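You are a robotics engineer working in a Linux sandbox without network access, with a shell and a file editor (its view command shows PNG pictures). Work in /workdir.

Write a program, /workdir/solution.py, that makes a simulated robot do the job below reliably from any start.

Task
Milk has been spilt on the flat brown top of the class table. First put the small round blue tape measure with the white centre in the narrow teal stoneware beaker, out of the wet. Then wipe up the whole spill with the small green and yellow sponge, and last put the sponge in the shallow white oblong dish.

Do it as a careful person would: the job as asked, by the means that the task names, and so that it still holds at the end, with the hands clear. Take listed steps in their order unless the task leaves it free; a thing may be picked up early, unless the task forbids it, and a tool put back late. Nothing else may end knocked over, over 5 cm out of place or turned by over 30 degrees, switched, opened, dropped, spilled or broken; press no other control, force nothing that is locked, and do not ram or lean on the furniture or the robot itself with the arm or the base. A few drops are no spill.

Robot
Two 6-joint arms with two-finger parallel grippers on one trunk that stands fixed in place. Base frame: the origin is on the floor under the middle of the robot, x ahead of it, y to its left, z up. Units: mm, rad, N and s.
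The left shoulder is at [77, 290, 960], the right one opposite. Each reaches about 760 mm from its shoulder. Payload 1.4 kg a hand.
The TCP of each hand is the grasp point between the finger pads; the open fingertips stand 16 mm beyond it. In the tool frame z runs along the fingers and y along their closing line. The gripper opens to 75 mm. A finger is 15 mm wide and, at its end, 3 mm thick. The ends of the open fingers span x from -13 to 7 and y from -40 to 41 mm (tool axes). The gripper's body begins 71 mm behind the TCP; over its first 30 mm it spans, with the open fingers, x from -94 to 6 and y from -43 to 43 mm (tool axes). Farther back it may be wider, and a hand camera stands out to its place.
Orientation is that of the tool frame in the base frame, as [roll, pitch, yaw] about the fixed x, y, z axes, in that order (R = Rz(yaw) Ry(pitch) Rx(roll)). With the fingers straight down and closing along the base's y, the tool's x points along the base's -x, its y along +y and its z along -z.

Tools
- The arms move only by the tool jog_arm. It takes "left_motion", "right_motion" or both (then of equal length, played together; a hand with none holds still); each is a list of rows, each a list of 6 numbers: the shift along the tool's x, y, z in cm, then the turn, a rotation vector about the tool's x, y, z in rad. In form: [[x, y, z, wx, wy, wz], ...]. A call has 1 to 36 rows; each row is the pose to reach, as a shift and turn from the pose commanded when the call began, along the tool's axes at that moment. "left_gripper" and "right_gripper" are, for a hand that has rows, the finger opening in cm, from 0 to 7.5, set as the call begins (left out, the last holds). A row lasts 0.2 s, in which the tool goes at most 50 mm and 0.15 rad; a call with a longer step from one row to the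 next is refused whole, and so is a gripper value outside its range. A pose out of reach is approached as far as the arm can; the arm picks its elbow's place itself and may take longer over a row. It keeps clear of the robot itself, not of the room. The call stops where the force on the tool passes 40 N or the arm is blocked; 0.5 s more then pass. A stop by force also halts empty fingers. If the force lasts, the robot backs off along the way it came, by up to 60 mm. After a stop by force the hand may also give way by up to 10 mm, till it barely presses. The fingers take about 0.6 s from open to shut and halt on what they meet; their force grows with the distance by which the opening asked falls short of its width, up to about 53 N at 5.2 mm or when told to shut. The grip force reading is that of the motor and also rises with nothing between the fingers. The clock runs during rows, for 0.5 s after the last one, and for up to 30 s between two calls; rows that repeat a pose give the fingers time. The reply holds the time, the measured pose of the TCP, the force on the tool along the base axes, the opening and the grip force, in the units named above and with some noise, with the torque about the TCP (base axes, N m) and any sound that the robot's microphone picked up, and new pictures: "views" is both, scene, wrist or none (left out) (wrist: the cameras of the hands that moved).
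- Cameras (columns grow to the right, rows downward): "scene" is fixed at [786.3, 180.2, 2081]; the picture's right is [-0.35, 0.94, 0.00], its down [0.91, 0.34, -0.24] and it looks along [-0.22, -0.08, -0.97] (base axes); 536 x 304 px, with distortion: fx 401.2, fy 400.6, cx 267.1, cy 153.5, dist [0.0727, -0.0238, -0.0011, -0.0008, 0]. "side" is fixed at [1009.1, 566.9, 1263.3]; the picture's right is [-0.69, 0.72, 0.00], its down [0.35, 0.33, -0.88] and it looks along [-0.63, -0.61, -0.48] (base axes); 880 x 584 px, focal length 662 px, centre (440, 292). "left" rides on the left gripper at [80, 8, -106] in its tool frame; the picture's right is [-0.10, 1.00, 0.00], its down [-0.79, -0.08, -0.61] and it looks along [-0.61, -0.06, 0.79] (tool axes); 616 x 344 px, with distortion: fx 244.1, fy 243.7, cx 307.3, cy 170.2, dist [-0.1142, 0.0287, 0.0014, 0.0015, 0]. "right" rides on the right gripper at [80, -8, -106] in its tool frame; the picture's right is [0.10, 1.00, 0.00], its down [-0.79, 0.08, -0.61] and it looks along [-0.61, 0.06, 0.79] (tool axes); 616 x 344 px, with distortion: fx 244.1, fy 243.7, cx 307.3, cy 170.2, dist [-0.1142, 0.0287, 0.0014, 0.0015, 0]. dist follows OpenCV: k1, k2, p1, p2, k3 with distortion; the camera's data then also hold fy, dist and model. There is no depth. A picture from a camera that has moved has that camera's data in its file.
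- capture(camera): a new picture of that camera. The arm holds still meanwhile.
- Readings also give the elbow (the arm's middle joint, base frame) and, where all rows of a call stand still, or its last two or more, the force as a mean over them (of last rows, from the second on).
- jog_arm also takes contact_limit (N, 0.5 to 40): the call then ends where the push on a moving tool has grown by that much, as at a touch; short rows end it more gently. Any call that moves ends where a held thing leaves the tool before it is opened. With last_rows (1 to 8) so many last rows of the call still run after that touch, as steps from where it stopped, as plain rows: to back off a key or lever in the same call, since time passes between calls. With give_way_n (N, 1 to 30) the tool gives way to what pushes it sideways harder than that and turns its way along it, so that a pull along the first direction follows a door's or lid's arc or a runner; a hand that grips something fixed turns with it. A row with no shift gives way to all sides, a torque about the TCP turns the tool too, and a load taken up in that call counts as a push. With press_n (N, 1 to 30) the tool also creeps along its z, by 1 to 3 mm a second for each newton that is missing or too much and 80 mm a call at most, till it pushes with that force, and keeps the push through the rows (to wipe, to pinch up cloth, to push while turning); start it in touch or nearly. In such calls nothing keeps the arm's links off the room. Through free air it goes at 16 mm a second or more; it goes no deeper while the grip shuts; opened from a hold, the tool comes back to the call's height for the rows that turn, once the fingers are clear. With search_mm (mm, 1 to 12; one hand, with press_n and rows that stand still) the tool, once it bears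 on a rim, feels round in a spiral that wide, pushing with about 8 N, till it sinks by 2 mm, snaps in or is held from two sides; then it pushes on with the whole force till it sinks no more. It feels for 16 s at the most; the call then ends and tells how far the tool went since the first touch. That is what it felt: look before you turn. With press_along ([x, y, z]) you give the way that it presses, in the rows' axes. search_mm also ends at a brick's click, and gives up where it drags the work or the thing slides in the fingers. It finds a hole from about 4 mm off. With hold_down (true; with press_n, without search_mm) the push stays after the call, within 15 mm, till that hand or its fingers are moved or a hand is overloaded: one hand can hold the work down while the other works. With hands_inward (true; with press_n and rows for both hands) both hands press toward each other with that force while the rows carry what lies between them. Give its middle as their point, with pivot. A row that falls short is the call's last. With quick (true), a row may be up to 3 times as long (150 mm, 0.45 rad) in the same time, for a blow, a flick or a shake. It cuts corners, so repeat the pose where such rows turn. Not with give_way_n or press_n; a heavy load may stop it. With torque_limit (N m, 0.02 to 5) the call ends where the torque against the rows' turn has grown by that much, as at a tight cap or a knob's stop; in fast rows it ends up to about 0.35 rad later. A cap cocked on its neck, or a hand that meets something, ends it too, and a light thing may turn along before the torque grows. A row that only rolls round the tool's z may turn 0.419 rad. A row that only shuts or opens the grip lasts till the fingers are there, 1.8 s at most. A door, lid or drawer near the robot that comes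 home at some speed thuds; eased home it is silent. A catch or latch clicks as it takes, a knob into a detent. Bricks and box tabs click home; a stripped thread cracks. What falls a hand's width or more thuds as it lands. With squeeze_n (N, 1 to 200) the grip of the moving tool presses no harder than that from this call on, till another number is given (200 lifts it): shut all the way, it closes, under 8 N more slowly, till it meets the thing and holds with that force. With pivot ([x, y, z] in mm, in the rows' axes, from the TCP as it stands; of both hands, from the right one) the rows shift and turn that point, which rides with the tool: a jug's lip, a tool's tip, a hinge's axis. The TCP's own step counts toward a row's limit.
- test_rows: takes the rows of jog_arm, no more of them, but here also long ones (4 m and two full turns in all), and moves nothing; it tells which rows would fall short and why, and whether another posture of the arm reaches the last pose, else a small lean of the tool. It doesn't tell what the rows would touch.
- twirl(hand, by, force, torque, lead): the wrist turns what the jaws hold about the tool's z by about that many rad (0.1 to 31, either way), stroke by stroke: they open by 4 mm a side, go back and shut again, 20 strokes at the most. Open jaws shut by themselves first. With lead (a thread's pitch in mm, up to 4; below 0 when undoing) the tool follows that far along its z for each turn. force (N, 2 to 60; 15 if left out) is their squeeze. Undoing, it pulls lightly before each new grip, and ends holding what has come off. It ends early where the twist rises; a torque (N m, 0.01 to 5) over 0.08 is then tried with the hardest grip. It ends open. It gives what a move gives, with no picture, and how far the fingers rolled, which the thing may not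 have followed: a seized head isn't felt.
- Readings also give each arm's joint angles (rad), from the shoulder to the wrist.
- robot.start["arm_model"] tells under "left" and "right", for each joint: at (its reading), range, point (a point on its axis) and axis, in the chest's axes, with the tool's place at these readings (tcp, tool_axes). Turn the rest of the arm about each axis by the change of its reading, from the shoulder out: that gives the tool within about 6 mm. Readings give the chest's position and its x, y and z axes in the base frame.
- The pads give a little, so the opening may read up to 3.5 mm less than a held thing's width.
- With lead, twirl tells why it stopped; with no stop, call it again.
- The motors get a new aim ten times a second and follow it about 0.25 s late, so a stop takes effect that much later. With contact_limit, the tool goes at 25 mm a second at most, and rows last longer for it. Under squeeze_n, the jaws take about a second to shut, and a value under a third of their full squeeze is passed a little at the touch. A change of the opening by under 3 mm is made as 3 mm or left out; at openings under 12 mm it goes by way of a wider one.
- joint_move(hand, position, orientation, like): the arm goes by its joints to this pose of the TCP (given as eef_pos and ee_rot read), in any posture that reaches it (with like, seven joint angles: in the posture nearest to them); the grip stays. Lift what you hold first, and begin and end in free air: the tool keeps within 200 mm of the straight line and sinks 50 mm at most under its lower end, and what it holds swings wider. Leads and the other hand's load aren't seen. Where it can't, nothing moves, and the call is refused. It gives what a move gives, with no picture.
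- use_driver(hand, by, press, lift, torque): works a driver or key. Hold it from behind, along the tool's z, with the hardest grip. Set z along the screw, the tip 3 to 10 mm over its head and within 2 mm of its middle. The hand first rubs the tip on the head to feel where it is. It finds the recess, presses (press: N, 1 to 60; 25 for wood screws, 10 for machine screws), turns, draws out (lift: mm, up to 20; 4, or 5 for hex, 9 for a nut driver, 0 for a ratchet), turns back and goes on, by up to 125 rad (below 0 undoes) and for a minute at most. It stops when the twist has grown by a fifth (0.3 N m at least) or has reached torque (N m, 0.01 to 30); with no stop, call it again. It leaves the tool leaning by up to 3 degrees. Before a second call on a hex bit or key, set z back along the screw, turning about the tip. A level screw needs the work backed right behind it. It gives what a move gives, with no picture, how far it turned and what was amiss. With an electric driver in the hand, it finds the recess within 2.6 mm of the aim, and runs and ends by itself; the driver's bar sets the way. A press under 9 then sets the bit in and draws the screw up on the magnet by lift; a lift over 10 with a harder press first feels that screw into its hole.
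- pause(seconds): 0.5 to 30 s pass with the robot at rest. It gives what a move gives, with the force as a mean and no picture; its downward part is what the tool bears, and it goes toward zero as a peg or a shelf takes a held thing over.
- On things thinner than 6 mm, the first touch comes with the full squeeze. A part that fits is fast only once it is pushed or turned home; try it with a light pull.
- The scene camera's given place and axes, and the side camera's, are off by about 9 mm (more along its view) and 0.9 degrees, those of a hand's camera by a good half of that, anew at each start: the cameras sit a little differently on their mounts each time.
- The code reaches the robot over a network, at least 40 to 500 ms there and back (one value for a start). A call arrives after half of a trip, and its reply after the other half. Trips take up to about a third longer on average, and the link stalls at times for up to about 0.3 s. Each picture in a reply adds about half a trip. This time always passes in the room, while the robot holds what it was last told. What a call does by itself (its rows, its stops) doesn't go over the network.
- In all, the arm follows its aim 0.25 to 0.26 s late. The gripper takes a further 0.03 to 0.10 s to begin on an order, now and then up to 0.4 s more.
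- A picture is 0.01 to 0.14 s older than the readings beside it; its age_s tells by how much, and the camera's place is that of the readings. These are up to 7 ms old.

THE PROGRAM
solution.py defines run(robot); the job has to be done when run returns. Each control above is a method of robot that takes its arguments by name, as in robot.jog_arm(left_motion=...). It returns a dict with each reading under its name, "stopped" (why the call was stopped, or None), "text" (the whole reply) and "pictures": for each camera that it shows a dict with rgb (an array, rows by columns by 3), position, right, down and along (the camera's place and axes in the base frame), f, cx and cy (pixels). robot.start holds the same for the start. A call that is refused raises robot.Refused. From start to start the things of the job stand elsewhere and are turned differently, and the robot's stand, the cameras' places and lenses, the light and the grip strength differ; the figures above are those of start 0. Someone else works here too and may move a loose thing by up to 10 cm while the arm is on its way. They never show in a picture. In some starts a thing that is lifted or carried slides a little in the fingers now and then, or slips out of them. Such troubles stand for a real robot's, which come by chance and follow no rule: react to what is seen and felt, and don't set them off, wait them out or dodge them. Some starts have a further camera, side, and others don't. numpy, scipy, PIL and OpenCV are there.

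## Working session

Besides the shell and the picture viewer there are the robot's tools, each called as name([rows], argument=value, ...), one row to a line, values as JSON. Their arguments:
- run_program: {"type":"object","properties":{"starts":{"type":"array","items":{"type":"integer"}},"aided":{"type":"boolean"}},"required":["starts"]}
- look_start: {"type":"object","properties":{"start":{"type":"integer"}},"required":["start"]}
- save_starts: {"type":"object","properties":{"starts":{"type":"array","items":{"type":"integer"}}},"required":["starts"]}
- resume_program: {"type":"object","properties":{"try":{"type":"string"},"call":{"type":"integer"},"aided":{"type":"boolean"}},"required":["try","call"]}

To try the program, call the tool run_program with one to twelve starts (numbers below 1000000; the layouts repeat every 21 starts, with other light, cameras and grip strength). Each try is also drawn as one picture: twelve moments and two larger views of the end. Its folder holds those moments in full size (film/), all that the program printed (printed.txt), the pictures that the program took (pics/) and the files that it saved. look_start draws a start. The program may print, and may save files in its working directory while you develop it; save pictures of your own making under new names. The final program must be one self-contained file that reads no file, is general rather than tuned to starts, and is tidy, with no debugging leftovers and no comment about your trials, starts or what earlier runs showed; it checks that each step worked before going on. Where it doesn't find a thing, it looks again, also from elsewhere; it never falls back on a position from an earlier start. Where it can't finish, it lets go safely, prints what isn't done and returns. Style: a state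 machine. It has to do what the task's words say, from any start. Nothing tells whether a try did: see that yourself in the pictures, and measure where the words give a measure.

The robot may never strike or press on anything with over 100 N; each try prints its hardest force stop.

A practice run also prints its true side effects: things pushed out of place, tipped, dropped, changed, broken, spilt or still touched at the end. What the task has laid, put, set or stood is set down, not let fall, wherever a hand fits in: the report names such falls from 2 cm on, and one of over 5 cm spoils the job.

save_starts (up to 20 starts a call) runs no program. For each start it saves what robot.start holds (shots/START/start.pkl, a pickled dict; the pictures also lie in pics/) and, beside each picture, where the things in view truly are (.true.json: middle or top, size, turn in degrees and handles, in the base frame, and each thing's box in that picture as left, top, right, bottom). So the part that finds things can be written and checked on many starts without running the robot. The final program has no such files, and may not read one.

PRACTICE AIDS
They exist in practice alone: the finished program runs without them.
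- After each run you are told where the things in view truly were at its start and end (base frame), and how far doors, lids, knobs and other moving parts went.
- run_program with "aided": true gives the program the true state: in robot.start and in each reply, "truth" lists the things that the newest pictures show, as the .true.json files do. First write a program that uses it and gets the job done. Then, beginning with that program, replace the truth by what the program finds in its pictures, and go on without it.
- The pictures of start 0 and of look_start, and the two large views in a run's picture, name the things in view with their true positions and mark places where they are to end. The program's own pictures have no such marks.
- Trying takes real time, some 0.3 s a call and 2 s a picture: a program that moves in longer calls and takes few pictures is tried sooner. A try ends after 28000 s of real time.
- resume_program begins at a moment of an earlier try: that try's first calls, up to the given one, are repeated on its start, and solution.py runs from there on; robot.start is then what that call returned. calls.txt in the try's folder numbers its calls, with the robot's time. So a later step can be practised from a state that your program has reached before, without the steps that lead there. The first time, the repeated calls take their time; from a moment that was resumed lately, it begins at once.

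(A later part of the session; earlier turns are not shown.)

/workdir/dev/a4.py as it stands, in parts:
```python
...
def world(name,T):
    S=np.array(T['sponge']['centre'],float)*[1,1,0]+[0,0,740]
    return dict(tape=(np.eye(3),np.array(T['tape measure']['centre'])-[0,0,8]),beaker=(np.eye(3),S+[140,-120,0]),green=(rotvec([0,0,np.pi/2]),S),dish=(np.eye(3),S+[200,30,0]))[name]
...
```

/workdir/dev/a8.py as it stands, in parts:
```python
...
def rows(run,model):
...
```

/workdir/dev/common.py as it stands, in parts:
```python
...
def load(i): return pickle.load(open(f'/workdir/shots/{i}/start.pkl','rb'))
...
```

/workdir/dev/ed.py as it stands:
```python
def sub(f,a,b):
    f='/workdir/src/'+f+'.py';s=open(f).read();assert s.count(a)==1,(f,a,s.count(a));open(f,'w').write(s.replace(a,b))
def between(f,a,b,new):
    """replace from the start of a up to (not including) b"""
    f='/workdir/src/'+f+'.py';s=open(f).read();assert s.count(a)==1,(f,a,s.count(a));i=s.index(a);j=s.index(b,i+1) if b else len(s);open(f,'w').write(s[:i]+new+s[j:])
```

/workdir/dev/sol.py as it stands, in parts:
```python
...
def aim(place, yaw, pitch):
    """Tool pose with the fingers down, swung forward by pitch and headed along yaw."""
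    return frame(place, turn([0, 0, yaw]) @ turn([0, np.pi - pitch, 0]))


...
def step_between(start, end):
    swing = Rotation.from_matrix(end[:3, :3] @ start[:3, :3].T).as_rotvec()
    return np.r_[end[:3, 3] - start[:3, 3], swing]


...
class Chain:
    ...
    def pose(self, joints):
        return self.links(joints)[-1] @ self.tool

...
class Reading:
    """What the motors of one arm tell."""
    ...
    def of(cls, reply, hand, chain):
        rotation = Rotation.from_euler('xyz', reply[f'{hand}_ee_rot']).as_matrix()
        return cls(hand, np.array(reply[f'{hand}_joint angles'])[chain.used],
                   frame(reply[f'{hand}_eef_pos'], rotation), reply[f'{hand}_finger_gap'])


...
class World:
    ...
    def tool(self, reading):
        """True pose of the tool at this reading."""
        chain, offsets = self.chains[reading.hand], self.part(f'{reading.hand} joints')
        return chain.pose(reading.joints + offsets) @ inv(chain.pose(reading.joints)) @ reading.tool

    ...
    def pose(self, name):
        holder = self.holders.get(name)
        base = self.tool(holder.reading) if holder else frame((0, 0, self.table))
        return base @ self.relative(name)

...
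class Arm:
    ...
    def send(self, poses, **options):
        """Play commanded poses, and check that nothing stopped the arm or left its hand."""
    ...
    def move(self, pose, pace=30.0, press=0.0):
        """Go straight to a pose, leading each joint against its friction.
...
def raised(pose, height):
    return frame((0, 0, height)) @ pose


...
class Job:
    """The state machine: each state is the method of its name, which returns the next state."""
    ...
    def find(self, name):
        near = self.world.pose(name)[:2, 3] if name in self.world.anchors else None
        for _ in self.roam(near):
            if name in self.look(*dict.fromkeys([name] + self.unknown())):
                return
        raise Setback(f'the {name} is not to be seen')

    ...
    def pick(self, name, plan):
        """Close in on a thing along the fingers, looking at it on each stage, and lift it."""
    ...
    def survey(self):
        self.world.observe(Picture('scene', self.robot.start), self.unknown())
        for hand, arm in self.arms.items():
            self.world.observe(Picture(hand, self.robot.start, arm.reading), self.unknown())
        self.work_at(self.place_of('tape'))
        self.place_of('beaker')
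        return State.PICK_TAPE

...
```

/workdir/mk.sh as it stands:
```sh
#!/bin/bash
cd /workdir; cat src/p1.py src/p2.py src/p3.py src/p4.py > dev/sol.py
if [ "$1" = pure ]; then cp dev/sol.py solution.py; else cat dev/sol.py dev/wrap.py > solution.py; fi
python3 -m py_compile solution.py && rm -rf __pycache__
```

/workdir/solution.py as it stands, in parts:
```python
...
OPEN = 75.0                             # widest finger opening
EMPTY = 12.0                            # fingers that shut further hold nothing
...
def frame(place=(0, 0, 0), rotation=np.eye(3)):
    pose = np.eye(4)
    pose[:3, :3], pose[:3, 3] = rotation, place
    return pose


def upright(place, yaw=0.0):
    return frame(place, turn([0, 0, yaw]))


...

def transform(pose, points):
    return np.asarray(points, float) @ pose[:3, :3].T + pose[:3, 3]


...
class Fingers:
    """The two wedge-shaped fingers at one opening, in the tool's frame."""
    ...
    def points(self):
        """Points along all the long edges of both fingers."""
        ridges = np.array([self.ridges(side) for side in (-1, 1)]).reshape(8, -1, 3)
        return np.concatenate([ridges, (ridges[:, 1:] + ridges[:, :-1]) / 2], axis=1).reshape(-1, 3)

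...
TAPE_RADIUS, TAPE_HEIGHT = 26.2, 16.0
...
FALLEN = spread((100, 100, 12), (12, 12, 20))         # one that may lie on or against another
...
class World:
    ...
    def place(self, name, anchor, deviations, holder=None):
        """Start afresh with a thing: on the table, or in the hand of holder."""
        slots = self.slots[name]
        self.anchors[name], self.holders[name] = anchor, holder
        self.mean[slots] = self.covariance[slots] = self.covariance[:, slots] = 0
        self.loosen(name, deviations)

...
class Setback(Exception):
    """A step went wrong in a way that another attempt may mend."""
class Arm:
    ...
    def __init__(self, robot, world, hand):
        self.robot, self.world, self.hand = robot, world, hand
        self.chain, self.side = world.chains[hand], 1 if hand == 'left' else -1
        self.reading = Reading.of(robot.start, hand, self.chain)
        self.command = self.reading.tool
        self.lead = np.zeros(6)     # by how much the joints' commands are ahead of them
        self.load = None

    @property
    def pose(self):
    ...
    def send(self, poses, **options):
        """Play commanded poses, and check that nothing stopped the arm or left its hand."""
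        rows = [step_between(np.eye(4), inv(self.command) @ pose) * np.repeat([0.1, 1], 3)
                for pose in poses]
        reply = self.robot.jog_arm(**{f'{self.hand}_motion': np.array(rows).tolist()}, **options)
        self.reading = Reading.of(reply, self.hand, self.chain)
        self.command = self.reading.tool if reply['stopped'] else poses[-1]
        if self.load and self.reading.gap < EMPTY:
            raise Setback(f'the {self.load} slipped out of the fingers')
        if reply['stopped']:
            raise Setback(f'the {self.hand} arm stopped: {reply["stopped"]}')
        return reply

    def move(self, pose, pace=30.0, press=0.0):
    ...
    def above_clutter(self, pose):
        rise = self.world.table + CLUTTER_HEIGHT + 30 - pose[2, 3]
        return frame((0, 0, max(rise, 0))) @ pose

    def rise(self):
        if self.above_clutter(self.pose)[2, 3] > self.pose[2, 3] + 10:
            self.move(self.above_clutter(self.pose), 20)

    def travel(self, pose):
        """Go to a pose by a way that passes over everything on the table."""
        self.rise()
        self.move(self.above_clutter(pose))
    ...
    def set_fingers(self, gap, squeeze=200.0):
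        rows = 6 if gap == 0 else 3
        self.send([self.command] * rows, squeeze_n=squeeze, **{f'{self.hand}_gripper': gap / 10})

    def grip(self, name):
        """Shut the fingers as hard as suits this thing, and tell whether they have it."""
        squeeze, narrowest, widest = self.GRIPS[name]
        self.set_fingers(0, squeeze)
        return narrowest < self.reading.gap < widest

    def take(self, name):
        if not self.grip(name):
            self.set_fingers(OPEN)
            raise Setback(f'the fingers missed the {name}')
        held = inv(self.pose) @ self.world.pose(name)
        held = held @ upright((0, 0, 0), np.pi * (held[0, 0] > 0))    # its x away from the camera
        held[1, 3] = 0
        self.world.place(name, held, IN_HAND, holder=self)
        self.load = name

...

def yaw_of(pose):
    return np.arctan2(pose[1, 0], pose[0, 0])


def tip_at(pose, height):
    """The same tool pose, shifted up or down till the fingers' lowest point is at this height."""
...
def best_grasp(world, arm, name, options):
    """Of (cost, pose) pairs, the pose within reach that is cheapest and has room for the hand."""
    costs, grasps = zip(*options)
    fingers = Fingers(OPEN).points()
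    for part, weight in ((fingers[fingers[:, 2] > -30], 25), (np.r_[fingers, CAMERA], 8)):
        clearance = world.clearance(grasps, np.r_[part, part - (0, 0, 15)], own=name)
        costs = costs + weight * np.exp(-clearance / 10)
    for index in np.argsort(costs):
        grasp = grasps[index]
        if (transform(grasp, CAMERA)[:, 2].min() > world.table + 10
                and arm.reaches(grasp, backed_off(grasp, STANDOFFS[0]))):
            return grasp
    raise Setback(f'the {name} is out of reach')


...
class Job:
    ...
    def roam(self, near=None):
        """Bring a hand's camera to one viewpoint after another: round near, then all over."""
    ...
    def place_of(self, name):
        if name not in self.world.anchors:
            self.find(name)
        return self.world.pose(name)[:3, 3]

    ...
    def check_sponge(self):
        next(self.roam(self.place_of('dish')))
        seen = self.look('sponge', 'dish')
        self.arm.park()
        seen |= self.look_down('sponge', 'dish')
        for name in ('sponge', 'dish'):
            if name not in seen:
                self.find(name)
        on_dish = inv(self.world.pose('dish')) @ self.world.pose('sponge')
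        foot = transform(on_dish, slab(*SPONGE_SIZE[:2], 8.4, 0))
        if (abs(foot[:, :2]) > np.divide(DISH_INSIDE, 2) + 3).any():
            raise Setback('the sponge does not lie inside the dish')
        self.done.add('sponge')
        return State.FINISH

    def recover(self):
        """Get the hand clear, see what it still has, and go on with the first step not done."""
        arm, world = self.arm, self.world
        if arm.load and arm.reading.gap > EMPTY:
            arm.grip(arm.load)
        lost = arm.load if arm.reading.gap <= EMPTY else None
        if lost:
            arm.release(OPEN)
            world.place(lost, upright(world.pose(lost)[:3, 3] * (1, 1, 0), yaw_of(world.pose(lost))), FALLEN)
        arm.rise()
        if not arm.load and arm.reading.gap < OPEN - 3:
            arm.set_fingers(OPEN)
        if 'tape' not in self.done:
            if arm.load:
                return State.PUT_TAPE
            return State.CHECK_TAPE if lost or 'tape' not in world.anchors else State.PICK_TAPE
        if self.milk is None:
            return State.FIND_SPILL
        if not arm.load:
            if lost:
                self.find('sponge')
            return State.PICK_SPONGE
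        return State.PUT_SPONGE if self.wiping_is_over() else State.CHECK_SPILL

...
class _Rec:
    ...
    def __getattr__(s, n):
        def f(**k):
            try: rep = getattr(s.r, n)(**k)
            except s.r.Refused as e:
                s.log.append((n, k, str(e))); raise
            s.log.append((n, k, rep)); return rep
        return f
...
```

View /workdir/runs/019_start9/film.png

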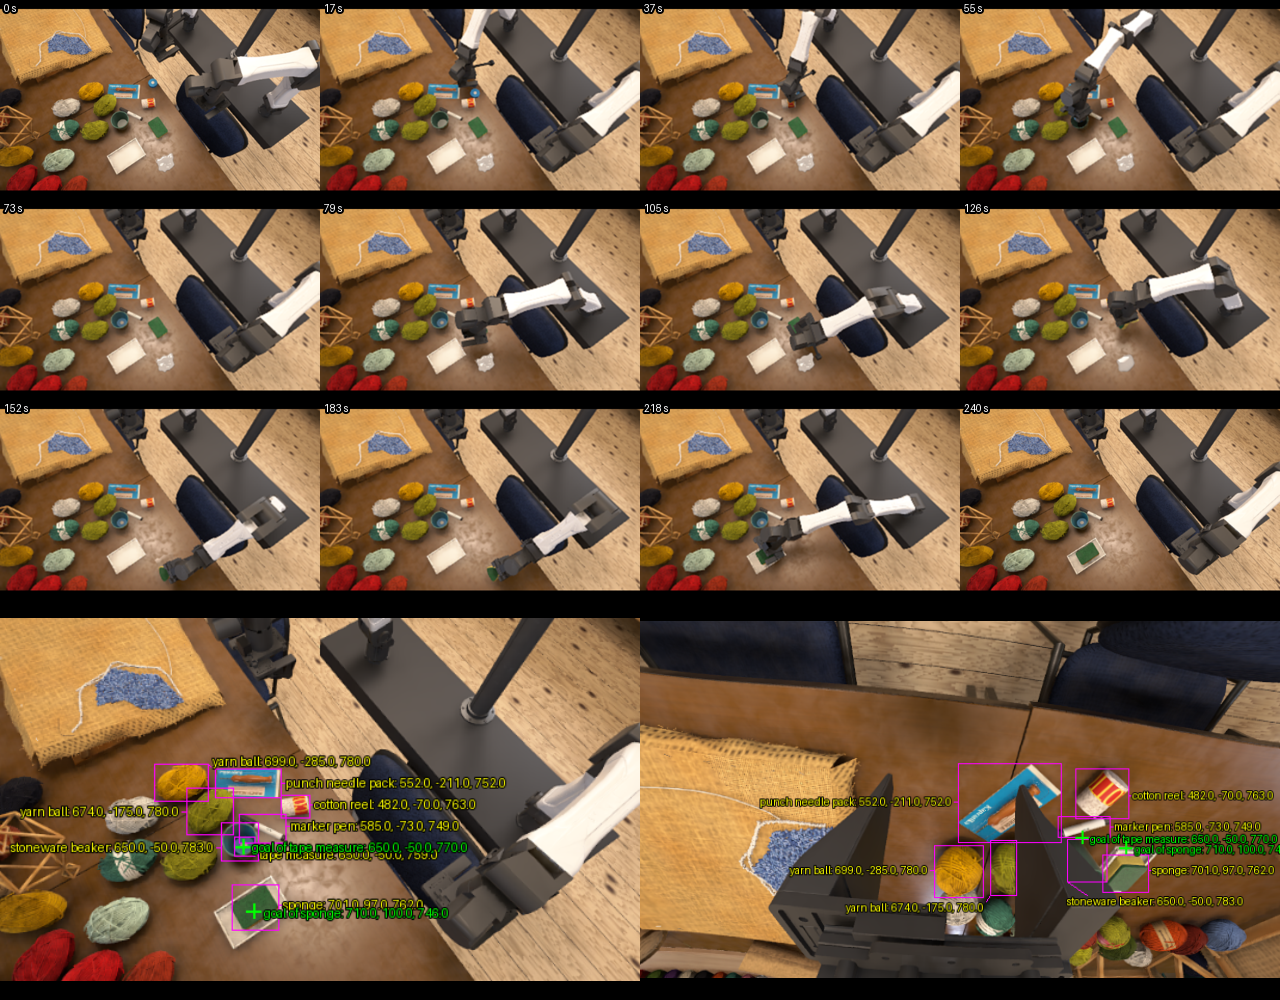

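```bash
cd /workdir/dev && python3 - <<'E'
import pickle,numpy as np
L=pickle.load(open('/workdir/runs/019_start9/calls.pkl','rb'))
last=None
for i,(n,k,r) in enumerate(L[:45]):
    t=[x for x in r.get('truth',[]) if x['name']=='cotton reel']
    if t:
        c=t[0]['centre']
        if c!=last: print(i,t[0])
        last=c
E
cd .. && ls runs/019_start9/pics | head -30
```

```text
0 {'name': 'cotton reel', 'centre': [479.0, -67.0, 763.0], 'size': [70.0, 34.0, 46.0], 'yaw': -25.0, 'tilt': 0, 'foot_top_z': [740.0, 786.0]}
22 {'name': 'cotton reel', 'centre': [482.0, -70.0, 763.0], 'size': [70.0, 34.0, 46.0], 'yaw': -23.0, 'tilt': 0, 'foot_top_z': [740.0, 786.0]}
000_left.json
000_left.png
000_right.json
000_right.png
000_scene.json
000_scene.png
000_side.json
000_side.png
004_right.json
004_right.png
006_right.json
006_right.png
009_right.json
009_right.png
012_right.json
012_right.png
016_right.json
016_right.png
018_right.json
018_right.png
021_right.json
021_right.png
023_right.json
023_right.png
027_right.json
027_right.png
033_right.json
033_right.png
035_right.json
035_right.png
```

```bash
cd /workdir && grep -il "stop" runs/*/calls.txt | head; grep -ih "stop" runs/*/calls.txt | head -5; head -c 700 runs/019_start9/calls.txt; echo; python3 - <<'E'
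import pickle,glob
n=0
for f in sorted(glob.glob('/workdir/runs/*/calls.pkl')):
    try: L=pickle.load(open(f,'rb'))
    except Exception as e: continue
    n+=1
    for i,x in enumerate(L):
        r=x[2]
        if isinstance(r,str): print(f,i,'REF',r[:100])
        elif r.get('stopped'): print(f,i,r['stopped'])
print(n)
print(L[23][2]['text'])
E
```

```text
1 3.2 s jog_arm
2 5.4 s jog_arm
3 6.4 s jog_arm
4 9.9 s jog_arm
5 10.9 s jog_arm
6 13.7 s jog_arm
7 14.7 s jog_arm
8 16.9 s jog_arm
9 17.9 s jog_arm
10 20.3 s jog_arm
11 23.4 s jog_arm
12 24.4 s jog_arm
13 27.2 s jog_arm
14 28.2 s jog_arm
15 31.0 s jog_arm
16 32.0 s jog_arm
17 34.3 s jog_arm
18 35.3 s jog_arm
19 37.3 s jog_arm
20 38.7 s jog_arm
21 39.6 s jog_arm
22 43.2 s jog_arm
23 45.8 s jog_arm
24 48.3 s jog_arm
25 49.3 s jog_arm
26 51.4 s jog_arm
27 52.4 s jog_arm
28 55.2 s jog_arm
29 56.2 s jog_arm
30 57.9 s jog_arm
31 59.3 s jog_arm
32 60.3 s jog_arm
33 62.1 s jog_arm
34 63.7 s jog_arm
35 65.5 s jog_arm
36 67.1 s jog_arm
37 68.9 s jog_arm
38 72.7 s jog_arm
39 73.0 s capture
40 73.5 s c
41
time: 45.8
left_eef_pos: [335.3, 330.3, 978.7]
left_ee_rot: [3.135, 0.021, -3.124]
left_ft_force: [-0.7, -0.2, 0.8]
left_moment: [0.01, 0.02, -0.01]
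left_finger_gap: 75.1
left_grasp_force: 0.1
left_joint angles: [-0.093, 0.166, 0.0, 1.648, 1.307, 1.576, -0.077]
left_elbow: [123.2, 305.9, 1220.0]
right_eef_pos: [408.4, -90.2, 872.9]
right_ee_rot: [3.079, 0.326, 3.098]
right_ft_force: [0.5, -0.5, -2.1]
right_moment: [0.06, -0.05, 0.05]
right_finger_gap: 51.4
right_grasp_force: 21.0
right_joint angles: [0.536, 0.436, 0.0, 1.717, 0.679, 1.695, 0.55]
right_elbow: [173.0, -233.0, 1199.0]
right joints allow a turn about the tool's z of: [1.396, -2.618]
chest position: [-0.1, -0.0, 960.0]
chest axes: [[1.0, 0.0, 0.0], [0.0, 1.0, 0.0], [0.0, 0.0, 1.0]]
```

```bash
cd /workdir && cat dev/sol.py - > solution.py <<'E'

def run(robot):
    np.set_printoptions(precision=1,suppress=True,linewidth=200)
    job=Job(robot);job.survey();arm=job.arm;w=job.world
    job.find('tape')
    P=aim((420,-290,w.table+130),0,radians(15))
    def ref(tag):
        arm.move(raised(P,60));arm.move(raised(P,0),10)
        e=step_between(P,arm.pose);print(tag,e[:3],np.degrees(e[3:]))
    ref('ref');ref('ref')
    def raw(poses,**o):
        try: r=arm.send(poses,**o);print('no stop')
        except Setback as s: print(s)
    for lim in ({'contact_limit':8},{}):
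        arm.move(raised(P,-90),10)
        c=arm.command
        raw([raised(c,-4*k) for k in range(1,30)],**lim)
        print('at',arm.pose[:3,3],w.table)
        ref('after stop')
        rd=arm.reading
        r=robot.joint_move(hand=arm.hand,position=rd.tool[:3,3].tolist(),orientation=Rotation.from_matrix(rd.tool[:3,:3]).as_euler('xyz').tolist())
        arm.command=rd.tool;arm.reading=Reading.of(r,arm.hand,arm.chain);print('jm',r['time'],r['stopped'],arm.reading.tool[:3,3]-rd.tool[:3,3],np.degrees(arm.reading.joints-rd.joints))
        ref('after sync')
    job.pick('tape',tape_grasp)
    arm.move(raised(arm.pose,-90),10)
    r=arm.send([arm.command]*3,squeeze_n=1,right_gripper=0);print(r['right_finger_gap'],r['right_grasp_force'])
    for k in range(3):
        c=arm.command
        try:
            r=arm.send([raised(c,h) for h in (120,120,0,0,120,120,0,0,120,120,0,0,0)],quick=True);print(r['right_finger_gap'],r['right_grasp_force'],[t['centre'] for t in r.get('truth',[]) if t['name']=='tape measure'])
        except Setback as s:
            print(s,arm.reading.gap);break
    arm.load=None
    ref('after slip')
E
```

```text
(no output)
```

run_program(starts=[18], aided=true)

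```text
start 18: the program ran to its end; ended at 95 s after 43 calls; force stops 1, the hardest at 42 N; side effects: tape coil is still touched; sponge was laid on the spill, not wiped over it; picture: runs/020_start18/film.png
truly, at the start (base frame, mm): tape measure middle [391.0, -172.0, 748.0], turned 94.0 degrees; stoneware beaker middle [650.0, -50.0, 783.0], turned 0.0 degrees; sponge middle [510.0, 70.0, 756.0]; wool soap dish top [710.0, 100.0, 746.0], turned 0.0 degrees; cotton reel middle [479.0, -67.0, 763.0], turned -25.0 degrees; punch needle pack middle [552.0, -211.0, 752.0], turned -35.0 degrees
truly, at the end (base frame, mm): tape measure middle [422.0, -292.0, 865.0], turned 87.0 degrees; stoneware beaker middle [650.0, -50.0, 783.0], turned 0.0 degrees; sponge middle [510.0, 70.0, 756.0]; wool soap dish top [710.0, 100.0, 746.0], turned 0.0 degrees; punch needle pack middle [552.0, -211.0, 752.0], turned -35.0 degrees; cotton reel middle [479.0, -67.0, 763.0], turned -25.0 degrees; yarn ball middle [699.0, -285.0, 780.0], turned -15.0 degrees; yarn ball middle [674.0, -175.0, 780.0], turned 10.0 degrees; marker pen middle [585.0, -73.0, 749.0], turned -60.0 degrees; yarn ball middle [775.0, -84.0, 780.0], turned -20.0 degrees; yarn ball middle [841.0, -269.0, 780.0], turned -20.0 degrees
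ref [0.6 0.6 0.7] [-0.1 -0.2  0.1]
ref [-0.3 -0.8  0.5] [-0.2 -0.2 -0.1]
the right arm stopped: stopped in row 10 (right hand): the force on the tool changed by as much as was asked; the commanded pose now lies on the row's line, as far along as the tool got
at [ 416.7 -288.7  752.7] 738.357110841104
after stop [-0.1  0.2 -0. ] [-0.1  0.1  0. ]
jm 30.5 None [0.1 0.2 0.2] [0.1 0.  0.  0.  0.  0.1]
after sync [-0.5 -0.7 -0.3] [-0.2  0.1  0.2]
the right arm stopped: stopped in row 20 (right hand): the force on the tool passed its limit at 42 N (the readings are from after the stop); the commanded pose is now the measured one
at [ 411.5 -288.9  752.6] 738.357110841104
after stop [ 3.2  1.3 -3.5] [ 0.1 -1.7  0.2]
jm 47.6 None [ 0.1 -0.2  0.4] [ 0.  -0.1  0.   0.1  0.   0. ]
after sync [0.4 0.1 0.8] [ 0.  -0.1 -0.1]
51.5 6.0
51.5 5.6 [[384.0, -179.0, 762.0]]
51.5 5.3 [[389.0, -178.0, 760.0]]
51.5 5.6 [[390.0, -179.0, 763.0]]
after slip [-0.8 -1.4 -0.4] [-0.2  0.2  0. ]
```

```bash
cd /workdir/dev && python3 - <<'E'
from ed import *
sub('p3',"""        self.load = None

    @property""","""        self.adrift = False         # a stop has left the commanded pose uncertain
        self.load = None

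    @property""")
sub('p3',"""        self.command = self.reading.tool if reply['stopped'] else poses[-1]
        if self.load and self.reading.gap < EMPTY:
            raise Setback(f'the {self.load} slipped out of the fingers')
        if reply['stopped']:
            raise Setback(f'the {self.hand} arm stopped: {reply["stopped"]}')
        return reply
""","""        self.command = poses[-1]
        if reply['stopped']:
            self.command, self.adrift = self.reading.tool, True
            raise Setback(f'the {self.hand} arm stopped: {reply["stopped"]}')
        if self.load and self.reading.gap < EMPTY:
            raise Setback(f'the {self.load} slipped out of the fingers')
        return reply

    def reset_command(self):
        \"\"\"Make the pose that the tool has its commanded one, by a move that names it outright.\"\"\"
        tool, like = self.reading.tool, np.zeros(7)
        like[self.chain.used] = self.reading.joints
        angles = Rotation.from_matrix(tool[:3, :3]).as_euler('xyz')
        self.adrift = False
        reply = self.robot.joint_move(hand=self.hand, position=tool[:3, 3].tolist(),
                                      orientation=angles.tolist(), like=like.tolist())
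        self.command, self.reading = tool, Reading.of(reply, self.hand, self.chain)
""")
sub('p3',"""            self.move(self.above_clutter(self.pose), 20)

""","""            self.move(self.above_clutter(self.pose), 20)
        if self.adrift:
            self.reset_command()

""")
sub('p3',"""    def take(self, name):""","""    def lost_load(self):
        \"\"\"Grip again; if the load is gone, expect it on the table below and tell its name.\"\"\"
        name, self.load = self.load, None
        if name is None or self.grip(name):
            self.load = name
            return None
        pose = self.world.pose(name)
        self.world.place(name, upright(pose[:3, 3] * (1, 1, 0), yaw_of(pose)), FALLEN)
        self.world.fallen.add(name)
        return name

    def take(self, name):""")
sub('p4',"""def yaw_of(pose):
    return np.arctan2(pose[1, 0], pose[0, 0])


""","")
sub('p1',"""def transform(pose, points):""","""def yaw_of(pose):
    return np.arctan2(pose[1, 0], pose[0, 0])


def transform(pose, points):""")
between('p4',"        if arm.load and arm.reading.gap > EMPTY:","        if 'tape' not in self.done:","""        lost = arm.lost_load()
        if not arm.load and arm.reading.gap < OPEN - 3:
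            arm.set_fingers(OPEN)
        arm.rise()
""")
sub('p4',"next(self.roam(self.place_of('dish')))","next(self.roam(self.place_of('dish')), None)")
sub('p4',"""    fingers = Fingers(OPEN).points()
    for part""","""    fingers = np.r_[Fingers(OPEN).points(), Fingers(2 * TAPE_RADIUS).points()]
    for part""")
E
cat > inject.py <<'E'

MODES={(391,-172):('tape','rise',1,.5),(406,-180):('tape','put_tape',1,.55),(404,-189):('sponge','rise',1,.5),(411,-158):('sponge','check_spill',1,.8),(416,-160):('sponge','wipe',7,.5),(391,-162):'shift'}
def _run(r):
    t=[x for x in r.start['truth'] if x['name']=='tape measure'][0]['centre']
    mode=MODES.get((round(t[0]),round(t[1])));print('mode',mode)
    job=Job(r);S={'state':None,'n':0,'done':False}
    def shift(name,d):
        w=job.world;w.anchors[name]=frame((*d,0))@w.anchors[name];print('shift',name)
    for st in State:
        def mk(f0,n):
            def f():
                S['state'],S['n']=n,0
                if mode=='shift' and n not in S:
                    S[n]=1
                    if n=='put_tape': shift('beaker',(-50,-70))
                    if n=='pick_sponge': shift('sponge',(-30,-80))
                    if n=='put_sponge': shift('dish',(-50,70))
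                return f0()
            return f
        setattr(job,st.name.lower(),mk(getattr(job,st.name.lower()),st.name.lower()))
    jog=r.__getattr__('jog_arm')
    def jog_arm(**k):
        arm=job.arm;h=arm.hand;rows=k.get(h+'_motion')
        if isinstance(mode,tuple) and not S['done'] and arm.load==mode[0] and rows and np.abs(rows).max()>1 and S['state']==mode[1].replace('rise','pick_'+mode[0]):
            S['n']+=1
            if S['n']==mode[2]:
                S['done']=True;n=max(1,int((len(rows)-2)*mode[3]))
                r.r.jog_arm(**{h+'_motion':rows[:n]})
                rep=r.r.jog_arm(**{h+'_motion':[[0]*6]*3,h+'_gripper':7.5})
                rep=dict(r.r.jog_arm(**{h+'_motion':[[0]*6]*3,h+'_gripper':0}));rep['stopped']='injected loss';print('injected at',rep[h+'_eef_pos'],[(x['centre'],x.get('tilt')) for x in rep['truth'] if x['name'].startswith(mode[0])])
                r.log.append(('jog_arm',k,rep));return rep
        return jog(**k)
    r.jog_arm=jog_arm
    job.run()
E
cd .. && ./mk.sh && cat dev/inject.py >> solution.py
```

```text
(no output)
```

run_program(starts=[18,35,52,7,2,9], aided=true)

```text
start 18: the program ran to its end; ended at 231 s after 118 calls; force stops 0; side effects: none; picture: runs/021_start18/film.png
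truly, at the start (base frame, mm): tape measure middle [391.0, -172.0, 748.0], turned 94.0 degrees; stoneware beaker middle [650.0, -50.0, 783.0], turned 0.0 degrees; sponge middle [510.0, 70.0, 756.0]; wool soap dish top [710.0, 100.0, 746.0], turned 0.0 degrees; cotton reel middle [479.0, -67.0, 763.0], turned -25.0 degrees; punch needle pack middle [552.0, -211.0, 752.0], turned -35.0 degrees
truly, at the end (base frame, mm): tape measure middle [649.0, -50.0, 760.0], turned 93.0 degrees; stoneware beaker middle [649.0, -50.0, 783.0], turned -1.0 degrees; sponge middle [711.0, 96.0, 762.0]; wool soap dish top [710.0, 100.0, 746.0], turned 0.0 degrees; punch needle pack middle [552.0, -211.0, 752.0], turned -35.0 degrees; cotton reel middle [479.0, -67.0, 763.0], turned -25.0 degrees; yarn ball middle [699.0, -285.0, 780.0], turned -15.0 degrees; yarn ball middle [674.0, -175.0, 780.0], turned 10.0 degrees; marker pen middle [585.0, -73.0, 749.0], turned -60.0 degrees
truly, parts that move: straw mobile turns from -90 (shut) to 90 (open) degrees: 0 at the start, 0 to 0 on the way, 0 at the end
mode ('tape', 'rise', 1, 0.5)
injected at [387.5, -171.5, 802.3] [([389.0, -172.0, 748.0], 0)]
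PICK_TAPE: the right arm stopped: injected loss
117 calls None

start 35: the program ran to its end; ended at 344 s after 170 calls; force stops 0; side effects: none; picture: runs/021_start35/film.png
truly, at the start (base frame, mm): tape measure middle [406.0, -180.0, 748.0], turned -39.0 degrees; stoneware beaker middle [650.0, -50.0, 783.0], turned 0.0 degrees; sponge middle [510.0, 70.0, 756.0]; wool soap dish top [710.0, 100.0, 746.0], turned 0.0 degrees; cotton reel middle [479.0, -67.0, 763.0], turned -25.0 degrees; punch needle pack middle [552.0, -211.0, 752.0], turned -35.0 degrees
truly, at the end (base frame, mm): tape measure middle [650.0, -50.0, 759.0], turned -125.0 degrees; stoneware beaker middle [650.0, -50.0, 783.0], turned 0.0 degrees; sponge middle [701.0, 98.0, 762.0]; wool soap dish top [710.0, 100.0, 746.0], turned 0.0 degrees; punch needle pack middle [538.0, -211.0, 752.0], turned -28.0 degrees; cotton reel middle [479.0, -67.0, 763.0], turned -25.0 degrees; yarn ball middle [699.0, -285.0, 780.0], turned -15.0 degrees; yarn ball middle [674.0, -175.0, 780.0], turned 10.0 degrees; marker pen middle [585.0, -73.0, 749.0], turned -60.0 degrees
truly, parts that move: straw mobile turns from -90 (shut) to 90 (open) degrees: 0 at the start, 0 to 0 on the way, 0 at the end
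mode ('tape', 'put_tape', 1, 0.55)
injected at [470.5, -137.4, 905.1] [([483.0, -129.0, 749.0], 3)]
PUT_TAPE: the right arm stopped: injected loss
PICK_TAPE: the right arm stopped: stopped in row 5 (right hand): the held thing left the tool; the commanded pose is now the measured one
PICK_TAPE: the right arm stopped: stopped in row 5 (right hand): the held thing left the tool; the commanded pose is now the measured one
169 calls None

start 52: the program ran to its end; ended at 251 s after 127 calls; force stops 0; side effects: none; picture: runs/021_start52/film.png
truly, at the start (base frame, mm): tape measure middle [404.0, -189.0, 748.0], turned 96.0 degrees; stoneware beaker middle [650.0, -50.0, 783.0], turned 0.0 degrees; sponge middle [510.0, 70.0, 756.0]; wool soap dish top [710.0, 100.0, 746.0], turned 0.0 degrees; cotton reel middle [479.0, -67.0, 763.0], turned -25.0 degrees; punch needle pack middle [552.0, -211.0, 752.0], turned -35.0 degrees; marker pen middle [585.0, -73.0, 749.0], turned -60.0 degrees; yarn ball middle [674.0, -175.0, 780.0], turned 10.0 degrees
truly, at the end (base frame, mm): tape measure middle [650.0, -50.0, 760.0], turned 104.0 degrees; stoneware beaker middle [650.0, -50.0, 783.0], turned 2.0 degrees; sponge middle [705.0, 97.0, 762.0]; wool soap dish top [710.0, 100.0, 746.0], turned 0.0 degrees; punch needle pack middle [552.0, -211.0, 752.0], turned -35.0 degrees; cotton reel middle [479.0, -67.0, 763.0], turned -25.0 degrees; yarn ball middle [699.0, -285.0, 780.0], turned -15.0 degrees; yarn ball middle [674.0, -175.0, 780.0], turned 10.0 degrees; marker pen middle [585.0, -73.0, 749.0], turned -60.0 degrees
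truly, parts that move: straw mobile turns from -90 (shut) to 90 (open) degrees: 0 at the start, 0 to 0 on the way, 0 at the end
mode ('sponge', 'rise', 1, 0.5)
injected at [506.4, 71.0, 821.4] [([509.0, 69.0, 756.0], None)]
PICK_SPONGE: the left arm stopped: injected loss
126 calls None

start 7: the program ran to its end; ended at 279 s after 136 calls; force stops 0; side effects: none; picture: runs/021_start7/film.png
truly, at the start (base frame, mm): tape measure middle [411.0, -158.0, 748.0], turned 11.0 degrees; stoneware beaker middle [650.0, -50.0, 783.0], turned 0.0 degrees; sponge middle [510.0, 70.0, 756.0]; wool soap dish top [710.0, 100.0, 746.0], turned 0.0 degrees; cotton reel middle [479.0, -67.0, 763.0], turned -25.0 degrees; marker pen middle [585.0, -73.0, 749.0], turned -60.0 degrees; punch needle pack middle [552.0, -211.0, 752.0], turned -35.0 degrees
truly, at the end (base frame, mm): tape measure middle [650.0, -53.0, 758.0], turned 24.0 degrees; stoneware beaker middle [649.0, -53.0, 783.0], turned -7.0 degrees; sponge middle [713.0, 96.0, 762.0]; wool soap dish top [710.0, 100.0, 746.0], turned 0.0 degrees; punch needle pack middle [552.0, -211.0, 752.0], turned -35.0 degrees; cotton reel middle [479.0, -67.0, 763.0], turned -25.0 degrees; yarn ball middle [699.0, -285.0, 780.0], turned -15.0 degrees; yarn ball middle [674.0, -175.0, 780.0], turned 10.0 degrees; marker pen middle [585.0, -73.0, 749.0], turned -60.0 degrees
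truly, parts that move: straw mobile turns from -90 (shut) to 90 (open) degrees: 0 at the start, 0 to 0 on the way, 0 at the end
mode ('sponge', 'check_spill', 1, 0.8)
PICK_TAPE: the tape is not seen where it was
injected at [476.6, 75.7, 885.0] [([478.0, 84.0, 756.0], None)]
CHECK_SPILL: the left arm stopped: injected loss
PICK_SPONGE: the sponge is not seen where it was
135 calls None

start 2: the program ran to its end; ended at 260 s after 117 calls; force stops 0; side effects: none; picture: runs/021_start2/film.png
truly, at the start (base frame, mm): tape measure middle [416.0, -160.0, 748.0], turned -4.0 degrees; stoneware beaker middle [650.0, -50.0, 783.0], turned 0.0 degrees; sponge middle [510.0, 70.0, 756.0]; wool soap dish top [710.0, 100.0, 746.0], turned 0.0 degrees; cotton reel middle [479.0, -67.0, 763.0], turned -25.0 degrees; punch needle pack middle [552.0, -211.0, 752.0], turned -35.0 degrees
truly, at the end (base frame, mm): tape measure middle [650.0, -50.0, 760.0], turned 30.0 degrees; stoneware beaker middle [650.0, -50.0, 783.0], turned 0.0 degrees; sponge middle [705.0, 100.0, 762.0]; wool soap dish top [710.0, 100.0, 746.0], turned 0.0 degrees; punch needle pack middle [552.0, -211.0, 752.0], turned -35.0 degrees; cotton reel middle [479.0, -67.0, 763.0], turned -25.0 degrees; yarn ball middle [699.0, -285.0, 780.0], turned -15.0 degrees; yarn ball middle [674.0, -175.0, 780.0], turned 10.0 degrees; marker pen middle [585.0, -73.0, 749.0], turned -60.0 degrees
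truly, parts that move: straw mobile turns from -90 (shut) to 90 (open) degrees: 0 at the start, 0 to 0 on the way, 0 at the end
mode ('sponge', 'wipe', 7, 0.5)
injected at [559.1, 225.4, 759.3] [([569.0, 222.0, 756.0], None)]
WIPE: the left arm stopped: injected loss
PUT_SPONGE: the dish is not seen where it was
116 calls None

start 9: the program ran to its end; ended at 230 s after 103 calls; force stops 0; side effects: none; picture: runs/021_start9/film.png
truly, at the start (base frame, mm): tape measure middle [391.0, -162.0, 748.0], turned 97.0 degrees; stoneware beaker middle [650.0, -50.0, 783.0], turned 0.0 degrees; sponge middle [510.0, 70.0, 756.0]; wool soap dish top [710.0, 100.0, 746.0], turned 0.0 degrees; cotton reel middle [479.0, -67.0, 763.0], turned -25.0 degrees; punch needle pack middle [552.0, -211.0, 752.0], turned -35.0 degrees; marker pen middle [585.0, -73.0, 749.0], turned -60.0 degrees; yarn ball middle [674.0, -175.0, 780.0], turned 10.0 degrees
truly, at the end (base frame, mm): tape measure middle [650.0, -50.0, 761.0], turned 141.0 degrees; stoneware beaker middle [650.0, -50.0, 783.0], turned 0.0 degrees; sponge middle [713.0, 98.0, 762.0]; wool soap dish top [710.0, 100.0, 746.0], turned 0.0 degrees; punch needle pack middle [552.0, -211.0, 752.0], turned -35.0 degrees; cotton reel middle [479.0, -67.0, 763.0], turned -25.0 degrees; yarn ball middle [699.0, -285.0, 780.0], turned -15.0 degrees; yarn ball middle [674.0, -175.0, 780.0], turned 10.0 degrees; marker pen middle [585.0, -73.0, 749.0], turned -60.0 degrees
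truly, parts that move: straw mobile turns from -90 (shut) to 90 (open) degrees: 0 at the start, 0 to 0 on the way, 0 at the end
mode shift
shift beaker
PUT_TAPE: the beaker had moved
shift sponge
shift dish
104 calls None
```

```bash
cd /workdir/dev && python3 rp.py 021_start35 15 75 | cut -c1-200 | grep -v "look s" | head -75; python3 sum.py 021_start35
```

```text
PUT_TAPE: the right arm stopped: injected loss
 17 == CHECK_TAPE
 18  41.1 r [ 330. -330.  975.] y-0 p0 err [-0.  -0.6  1. ] [-0.  0.  0.] gap 75.0 
 20  44.3 r [ 454. -148.  944.] y21 p5 err [ 0.  -0.9  0.3] [-0. -0.  0.] gap 75.0 
 21    look r  |SP 1.0/1.00/1.0 [-10.6  -2.7  -6. ] |DI 0.5/0.72/1.0 [-13.4  -3.8  -8.2] |BE 1.0/0.76/1.0 [-12.8  -3.9  -6.2] |TA 1.0/0.99/0.9 [ -7.7  -0.9 -11.4]
 21 == PICK_TAPE
 22  46.9 r [ 460. -136.  943.] y22 p5 err [-0.3  0.1 -0.4] [ 0. -0.  0.] gap 75.0 
 23    look r  |SP 1.0/1.00/1.0 [-10.3  -2.6  -6.2] |DI 0.6/0.77/1.0 [-13.5  -3.8  -8.4] |BE 1.0/0.78/1.0 [-12.5  -3.9  -6.3] |TA 1.0/0.92/0.9 [ -7.7  -1.2 -11.7]
 24  52.3 r [ 484. -197.  881.] y97 p25 err [1.4 0.6 1.8] [-0. -0. -0.] gap 75.0 
 25    look r  |SP 0.8/0.98/1.0 [-10.3  -2.5  -5.8] |di 1.0/0.65/0.4  |BE 1.0/0.76/1.0 [-11.3  -4.7  -6.1] |TA 1.0/0.96/0.9 [-11.1  -2.   -6.5]
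 26  55.8 r [ 479. -171.  821.] y97 p27 err [0.1 0.1 1.4] [ 0. -0. -0.] gap 75.0 
 27    look r  |SP 0.7/0.65/1.0 [-10.3  -2.5  -5.5] |di 1.0/0.36/0.2  |BE 1.0/0.79/1.0 [-11.1  -4.5  -5.9] |TA 1.0/0.94/0.9 [-11.3  -1.1  -5.9]
 28  59.0 r [ 476. -151.  782.] y97 p27 err [ 0.2 -0.2  1.3] [-0. -0. -0.] gap 75.0 
 29    look r  |sp 0.7/0.56/1.0  |di 0.9/0.32/0.2  |BE 0.9/0.74/0.9 [-10.7  -4.2  -6. ] |TA 1.0/0.96/0.9 [-11.   -1.1  -5.7]
 30  61.9 r [ 473. -135.  751.] y96 p27 err [ 1.4 -0.4  2. ] [-0. -0.  0.] gap 75.0 
 31  63.2 r [ 473. -135.  751.] y96 p27 err [1.5 0.  2.3] [-0. -0. -0.] gap 75.0 
 32  64.6 r [ 473. -135.  751.] y96 p27 err [ 1.4 -0.2  2.1] [-0. -0. -0.] gap 75.0 
 33  66.0 r [ 473. -135.  751.] y96 p27 err [ 1.4 -0.2  1.9] [ 0. -0. -0.] gap 74.7 
 34  67.3 r [ 473. -135.  751.] y96 p27 err [ 1.3 -0.2  1.9] [ 0. -0.  0.] gap 75.0 
 35    look r  |di 0.9/0.29/0.2  |BE 0.6/0.65/0.9 [-10.4  -3.9  -6.1] |TA 1.0/0.85/0.8 [-10.9  -1.7  -5.7]
 37  74.2 r [ 474. -133.  864.] y96 p28 err [ -4.   -1.3 -47.1] [-0.  1.  0.] gap 17.4 
PICK_TAPE: the right arm stopped: stopped in row 5 (right hand): the held thing left the tool; the commanded pose is now the measured one
 37 == RECOVER
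 40  79.7 r [ 471. -135.  864.] y96 p28 err [-0.1 -0.8 -2. ] [-0.  0. -0.] gap 75.0 
 41 == CHECK_TAPE
 42  85.4 r [ 330. -330.  974.] y-0 p0 err [0.1 0.6 0. ] [ 0. -0.  0.] gap 75.0 
 44  88.6 r [ 447. -146.  944.] y22 p5 err [-0.3 -1.3 -0.1] [-0. -0. -0.] gap 75.0 
 45    look r  |SP 0.9/1.00/1.0 [-9.8 -2.7 -5.6] |DI 0.6/0.76/1.0 [-11.9  -3.6  -7.9] |BE 1.0/0.76/1.0 [-10.5  -4.   -6.1] |TA 1.0/1.00/0.9 [-8.3 -3.3 -8.3]
 45 == PICK_TAPE
 46  91.2 r [ 448. -144.  944.] y22 p5 err [-0.2 -0.3  0.8] [ 0.  0. -0.] gap 75.0 
 47    look r  |SP 0.9/1.00/1.0 [-9.8 -2.9 -5.7] |DI 0.6/0.79/1.0 [-12.   -3.6  -8. ] |BE 1.0/0.81/1.0 [-10.6  -4.2  -6.2] |TA 1.0/1.00/0.9 [-8.  -3.  -9.5]
 48  96.6 r [ 468. -179.  892.] y97 p15 err [-2.4 -0.5 -8.6] [-0.  1.  0.] gap 75.0 
 49    look r  |SP 0.6/1.00/1.0 [-9.6 -2.8 -5.4] |di 1.0/0.66/0.5  |BE 1.0/0.81/1.0 [-9.8 -4.7 -6. ] |TA 1.0/0.88/0.9 [-9.7 -3.3 -6.2]
 50 100.1 r [ 467. -162.  827.] y98 p16 err [ 0.1 -0.6  1.2] [-0. -0. -0.] gap 75.0 
 51    look r  |SP 0.5/1.00/1.0 [-9.8 -2.9 -5.1] |di 0.9/0.26/0.4  |BE 1.0/0.89/1.0 [-10.1  -4.6  -5.7] |TA 1.0/0.97/0.9 [-10.3  -2.7  -5.4]
 52 103.2 r [ 464. -149.  785.] y97 p16 err [ 0.2 -0.7  1. ] [-0. -0. -0.] gap 75.0 
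 53    look r  |sp 0.3/0.90/1.0  |BE 0.7/0.84/0.9 [-10.2  -4.5  -5.6] |TA 1.0/0.89/0.9 [-10.3  -2.8  -5. ]
 54 106.1 r [ 461. -140.  751.] y96 p16 err [ 1.4 -0.8  3.9] [-0. -0. -0.] gap 75.0 
 55 107.5 r [ 461. -140.  751.] y96 p16 err [ 1.4 -0.5  3.5] [ 0. -0. -0.] gap 75.0 
 56 108.8 r [ 461. -140.  751.] y96 p16 err [ 1.6 -0.4  2.8] [ 0. -0.  0.] gap 75.0 
 57 110.4 r [ 461. -140.  751.] y96 p16 err [ 1.7 -0.1  2.7] [-0. -0. -0.] gap 75.0 
 58 111.8 r [ 461. -140.  751.] y96 p16 err [ 1.9 -0.7  2.6] [-0. -0. -0.] gap 75.0 
 59    look r  |BE 0.4/0.68/0.9 [-10.   -4.5  -5.7] |TA 1.0/0.96/0.9 [-9.4 -3.  -4.8]
 61 118.2 r [ 466. -140.  865.] y95 p16 err [ -7.   -2.2 -44.8] [-0.  2. -0.] gap 26.7 
PICK_TAPE: the right arm stopped: stopped in row 5 (right hand): the held thing left the tool; the commanded pose is now the measured one
 61 == RECOVER
 64 123.6 r [ 459. -142.  865.] y95 p16 err [-0.7 -1.  -2.6] [-0.  0. -0.] gap 75.0 
 65 == CHECK_TAPE
 66 129.2 r [ 330. -330.  975.] y-0 p0 err [-0.   0.2 -0.5] [ 0.  0. -0.] gap 75.0 
 68 132.4 r [ 448. -143.  945.] y22 p0 err [ 0.4 -1.4  0. ] [-0. -1. -0.] gap 75.0 
 69    look r  |SP 0.8/1.00/1.0 [-9.8 -3.2 -5. ] |di 0.4/0.59/1.0  |BE 1.0/0.74/1.0 [-10.   -4.6  -5.7] |TA 1.0/1.00/0.9 [-8.1 -4.4 -8.7]
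 69 == PICK_TAPE
 70 134.9 r [ 449. -141.  945.] y22 p0 err [-0.4 -0.6 -1.1] [-0.  0.  0.] gap 75.0 
 71    look r  |SP 0.7/1.00/1.0 [-9.9 -3.3 -5.1] |di 0.4/0.63/1.0  |BE 1.0/0.81/1.0 [-10.   -4.6  -5.7] |TA 1.0/1.00/0.9 [-8.  -4.2 -9.3]
 72 139.3 r [ 432. -180.  892.] y67 p15 err [-0.8  0.6 -1.3] [-0.  1.  0.] gap 75.0 
 73    look r  |SP 1.0/1.00/1.0 [-9.8 -3.6 -5.2] |DI 0.4/0.67/0.9 [-11.3  -4.   -7.5] |BE 0.6/0.98/1.0 [-10.4  -4.8  -5.8] |TA 1.0/0.90/0.9 [-9.4 -3.5 -7.7]
 74 143.1 r [ 439. -162.  826.] y67 p14 err [-2.1 -1.6 -1.7] [-0.  0.  0.] gap 75.0 
 75    look r  |SP 1.0/0.90/1.0 [-9.9 -3.6 -5. ] |BE 0.4/0.96/1.0 [-10.8  -4.5  -5.7] |TA 1.0/0.92/0.9 [-9.8 -2.4 -6.5]

## 021_start35 169 | 14 STOP injected loss | 14 tape released at [ 483. -129.  749.] from [ 403. -180.  858.] | 37 STOP stopped in row 5 (right hand): the held thing left the tool; the commanded pose is now the measured one | 37 tape released at [ 471. -134.  749.] from [ 485. -128.  749.] | 61 STOP stopped in row 5 (right hand): the held thing left the tool; the commanded pose is now the measured one | 61 tape released at [ 456. -137.  749.] from [ 475. -131.  749.] | 95 tape released at [650. -50. 759.] from [649. -51. 826.] | 158 sponge released at [701.  98. 762.] from [700.  98. 768.]
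```

```bash
cd /workdir/dev && python3 - <<'E'
import pickle,numpy as np
L=pickle.load(open('/workdir/runs/021_start7/calls.pkl','rb'))
last=None
for i,(n,k,r) in enumerate(L[:60]):
    t=[x for x in r.get('truth',[]) if x['name']=='stoneware beaker']
    if t:
        c=t[0]['centre'],t[0]['yaw'],t[0]['tilt']
        if c!=last: print(i,c)
        last=c
E
python3 rp.py 021_start7 26 44 | cut -c1-220
```

```text
0 ([650.0, -50.0, 783.0], 0.0, 0)
38 ([649.0, -53.0, 783.0], -7.0, 0)
PICK_TAPE: the tape is not seen where it was
 27  48.5 r [413. -70. 870.] y5 p27 err [-2.2 -1.  -3.2] [-0.  0. -0.] gap 50.8 
 27 == PUT_TAPE
 28  50.9 r [568. -79. 921.] y24 p43 err [-3.   0.1 -1.4] [-0.  0.  0.] gap 50.8 
 29    look r  |SP 0.4/1.00/1.0 [ 0.1  7.1 -0.5] |DI 0.9/0.82/1.0 [-1.8  6.9 -2.6] |BE 0.7/0.73/1.0 [-0.5  6.3 -0.7] |TA 0.8/0.96/0.9 [ 3.7  6.5 -0.5]
 30  53.8 r [632. -51. 878.] y23 p43 err [-3.7  0.6  0.3] [ 0.  0. -0.] gap 50.8 
 31    look r  |DI 0.9/0.79/0.9 [-0.6  7.6 -3.1] |BE 0.5/0.83/1.0 [ 0.8  6.3 -1.2] |TA 0.8/1.00/0.9 [ 4.5  7.7 -0.7]
 32  57.3 r [652. -43. 847.] y23 p43 err [-1.7  1.3  0.3] [-0.  0. -0.] gap 50.8 
 33  58.8 r [652. -43. 847.] y23 p43 err [-0.5  0.5  0.9] [-0. -0.  0.] gap 50.8 
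 34    look r  |DI 0.9/0.78/0.8 [ 0.1  8.1 -3.4] |BE 0.5/0.76/1.0 [ 1.3  6.2 -1.4] |TA 0.8/1.00/0.9 [ 4.5  7.8 -2. ]
 35  61.9 r [652. -43. 836.] y23 p43 err [ 1.  -0.4  4.4] [ 0. -0. -0.] gap 50.8 
 36  64.0 r [652. -43. 826.] y23 p43 err [-3.1  0.2 -6.4] [-0.  1.  0.] gap 50.8 
 37    look r  |DI 0.8/0.82/0.9 [ 0.   8.3 -3.2] |BE 0.6/0.82/1.0 [ 0.5  7.2 -1.3] |ta 0.7/0.22/0.3 
 40  70.6 r [652. -43. 850.] y23 p43 err [ 0.9 -0.4 -3.7] [0. 0. 0.] gap 39.8 
 41  72.1 r [615. -60. 890.] y23 p43 err [ 2.3  1.1 -1.1] [ 0. -0. -0.] gap 39.8 
 42 == CHECK_TAPE
 43  77.9 r [ 330. -330.  979.] y-0 p0 err [-1.7  1.7 -1. ] [ 0.  0. -0.] gap 74.8 
 44    look s  |SP 1.0/1.00/1.0 [ 1.3  7.5 -1.1] |DI 1.0/1.00/1.0 [ 0.   8.2 -1.2] |be 1.0/0.71/0.5  |ta 1.0/0.42/0.9 
 44 == FIND_SPILL
CHECK_SPILL: the left arm stopped: injected loss
PICK_SPONGE: the sponge is not seen where it was
```

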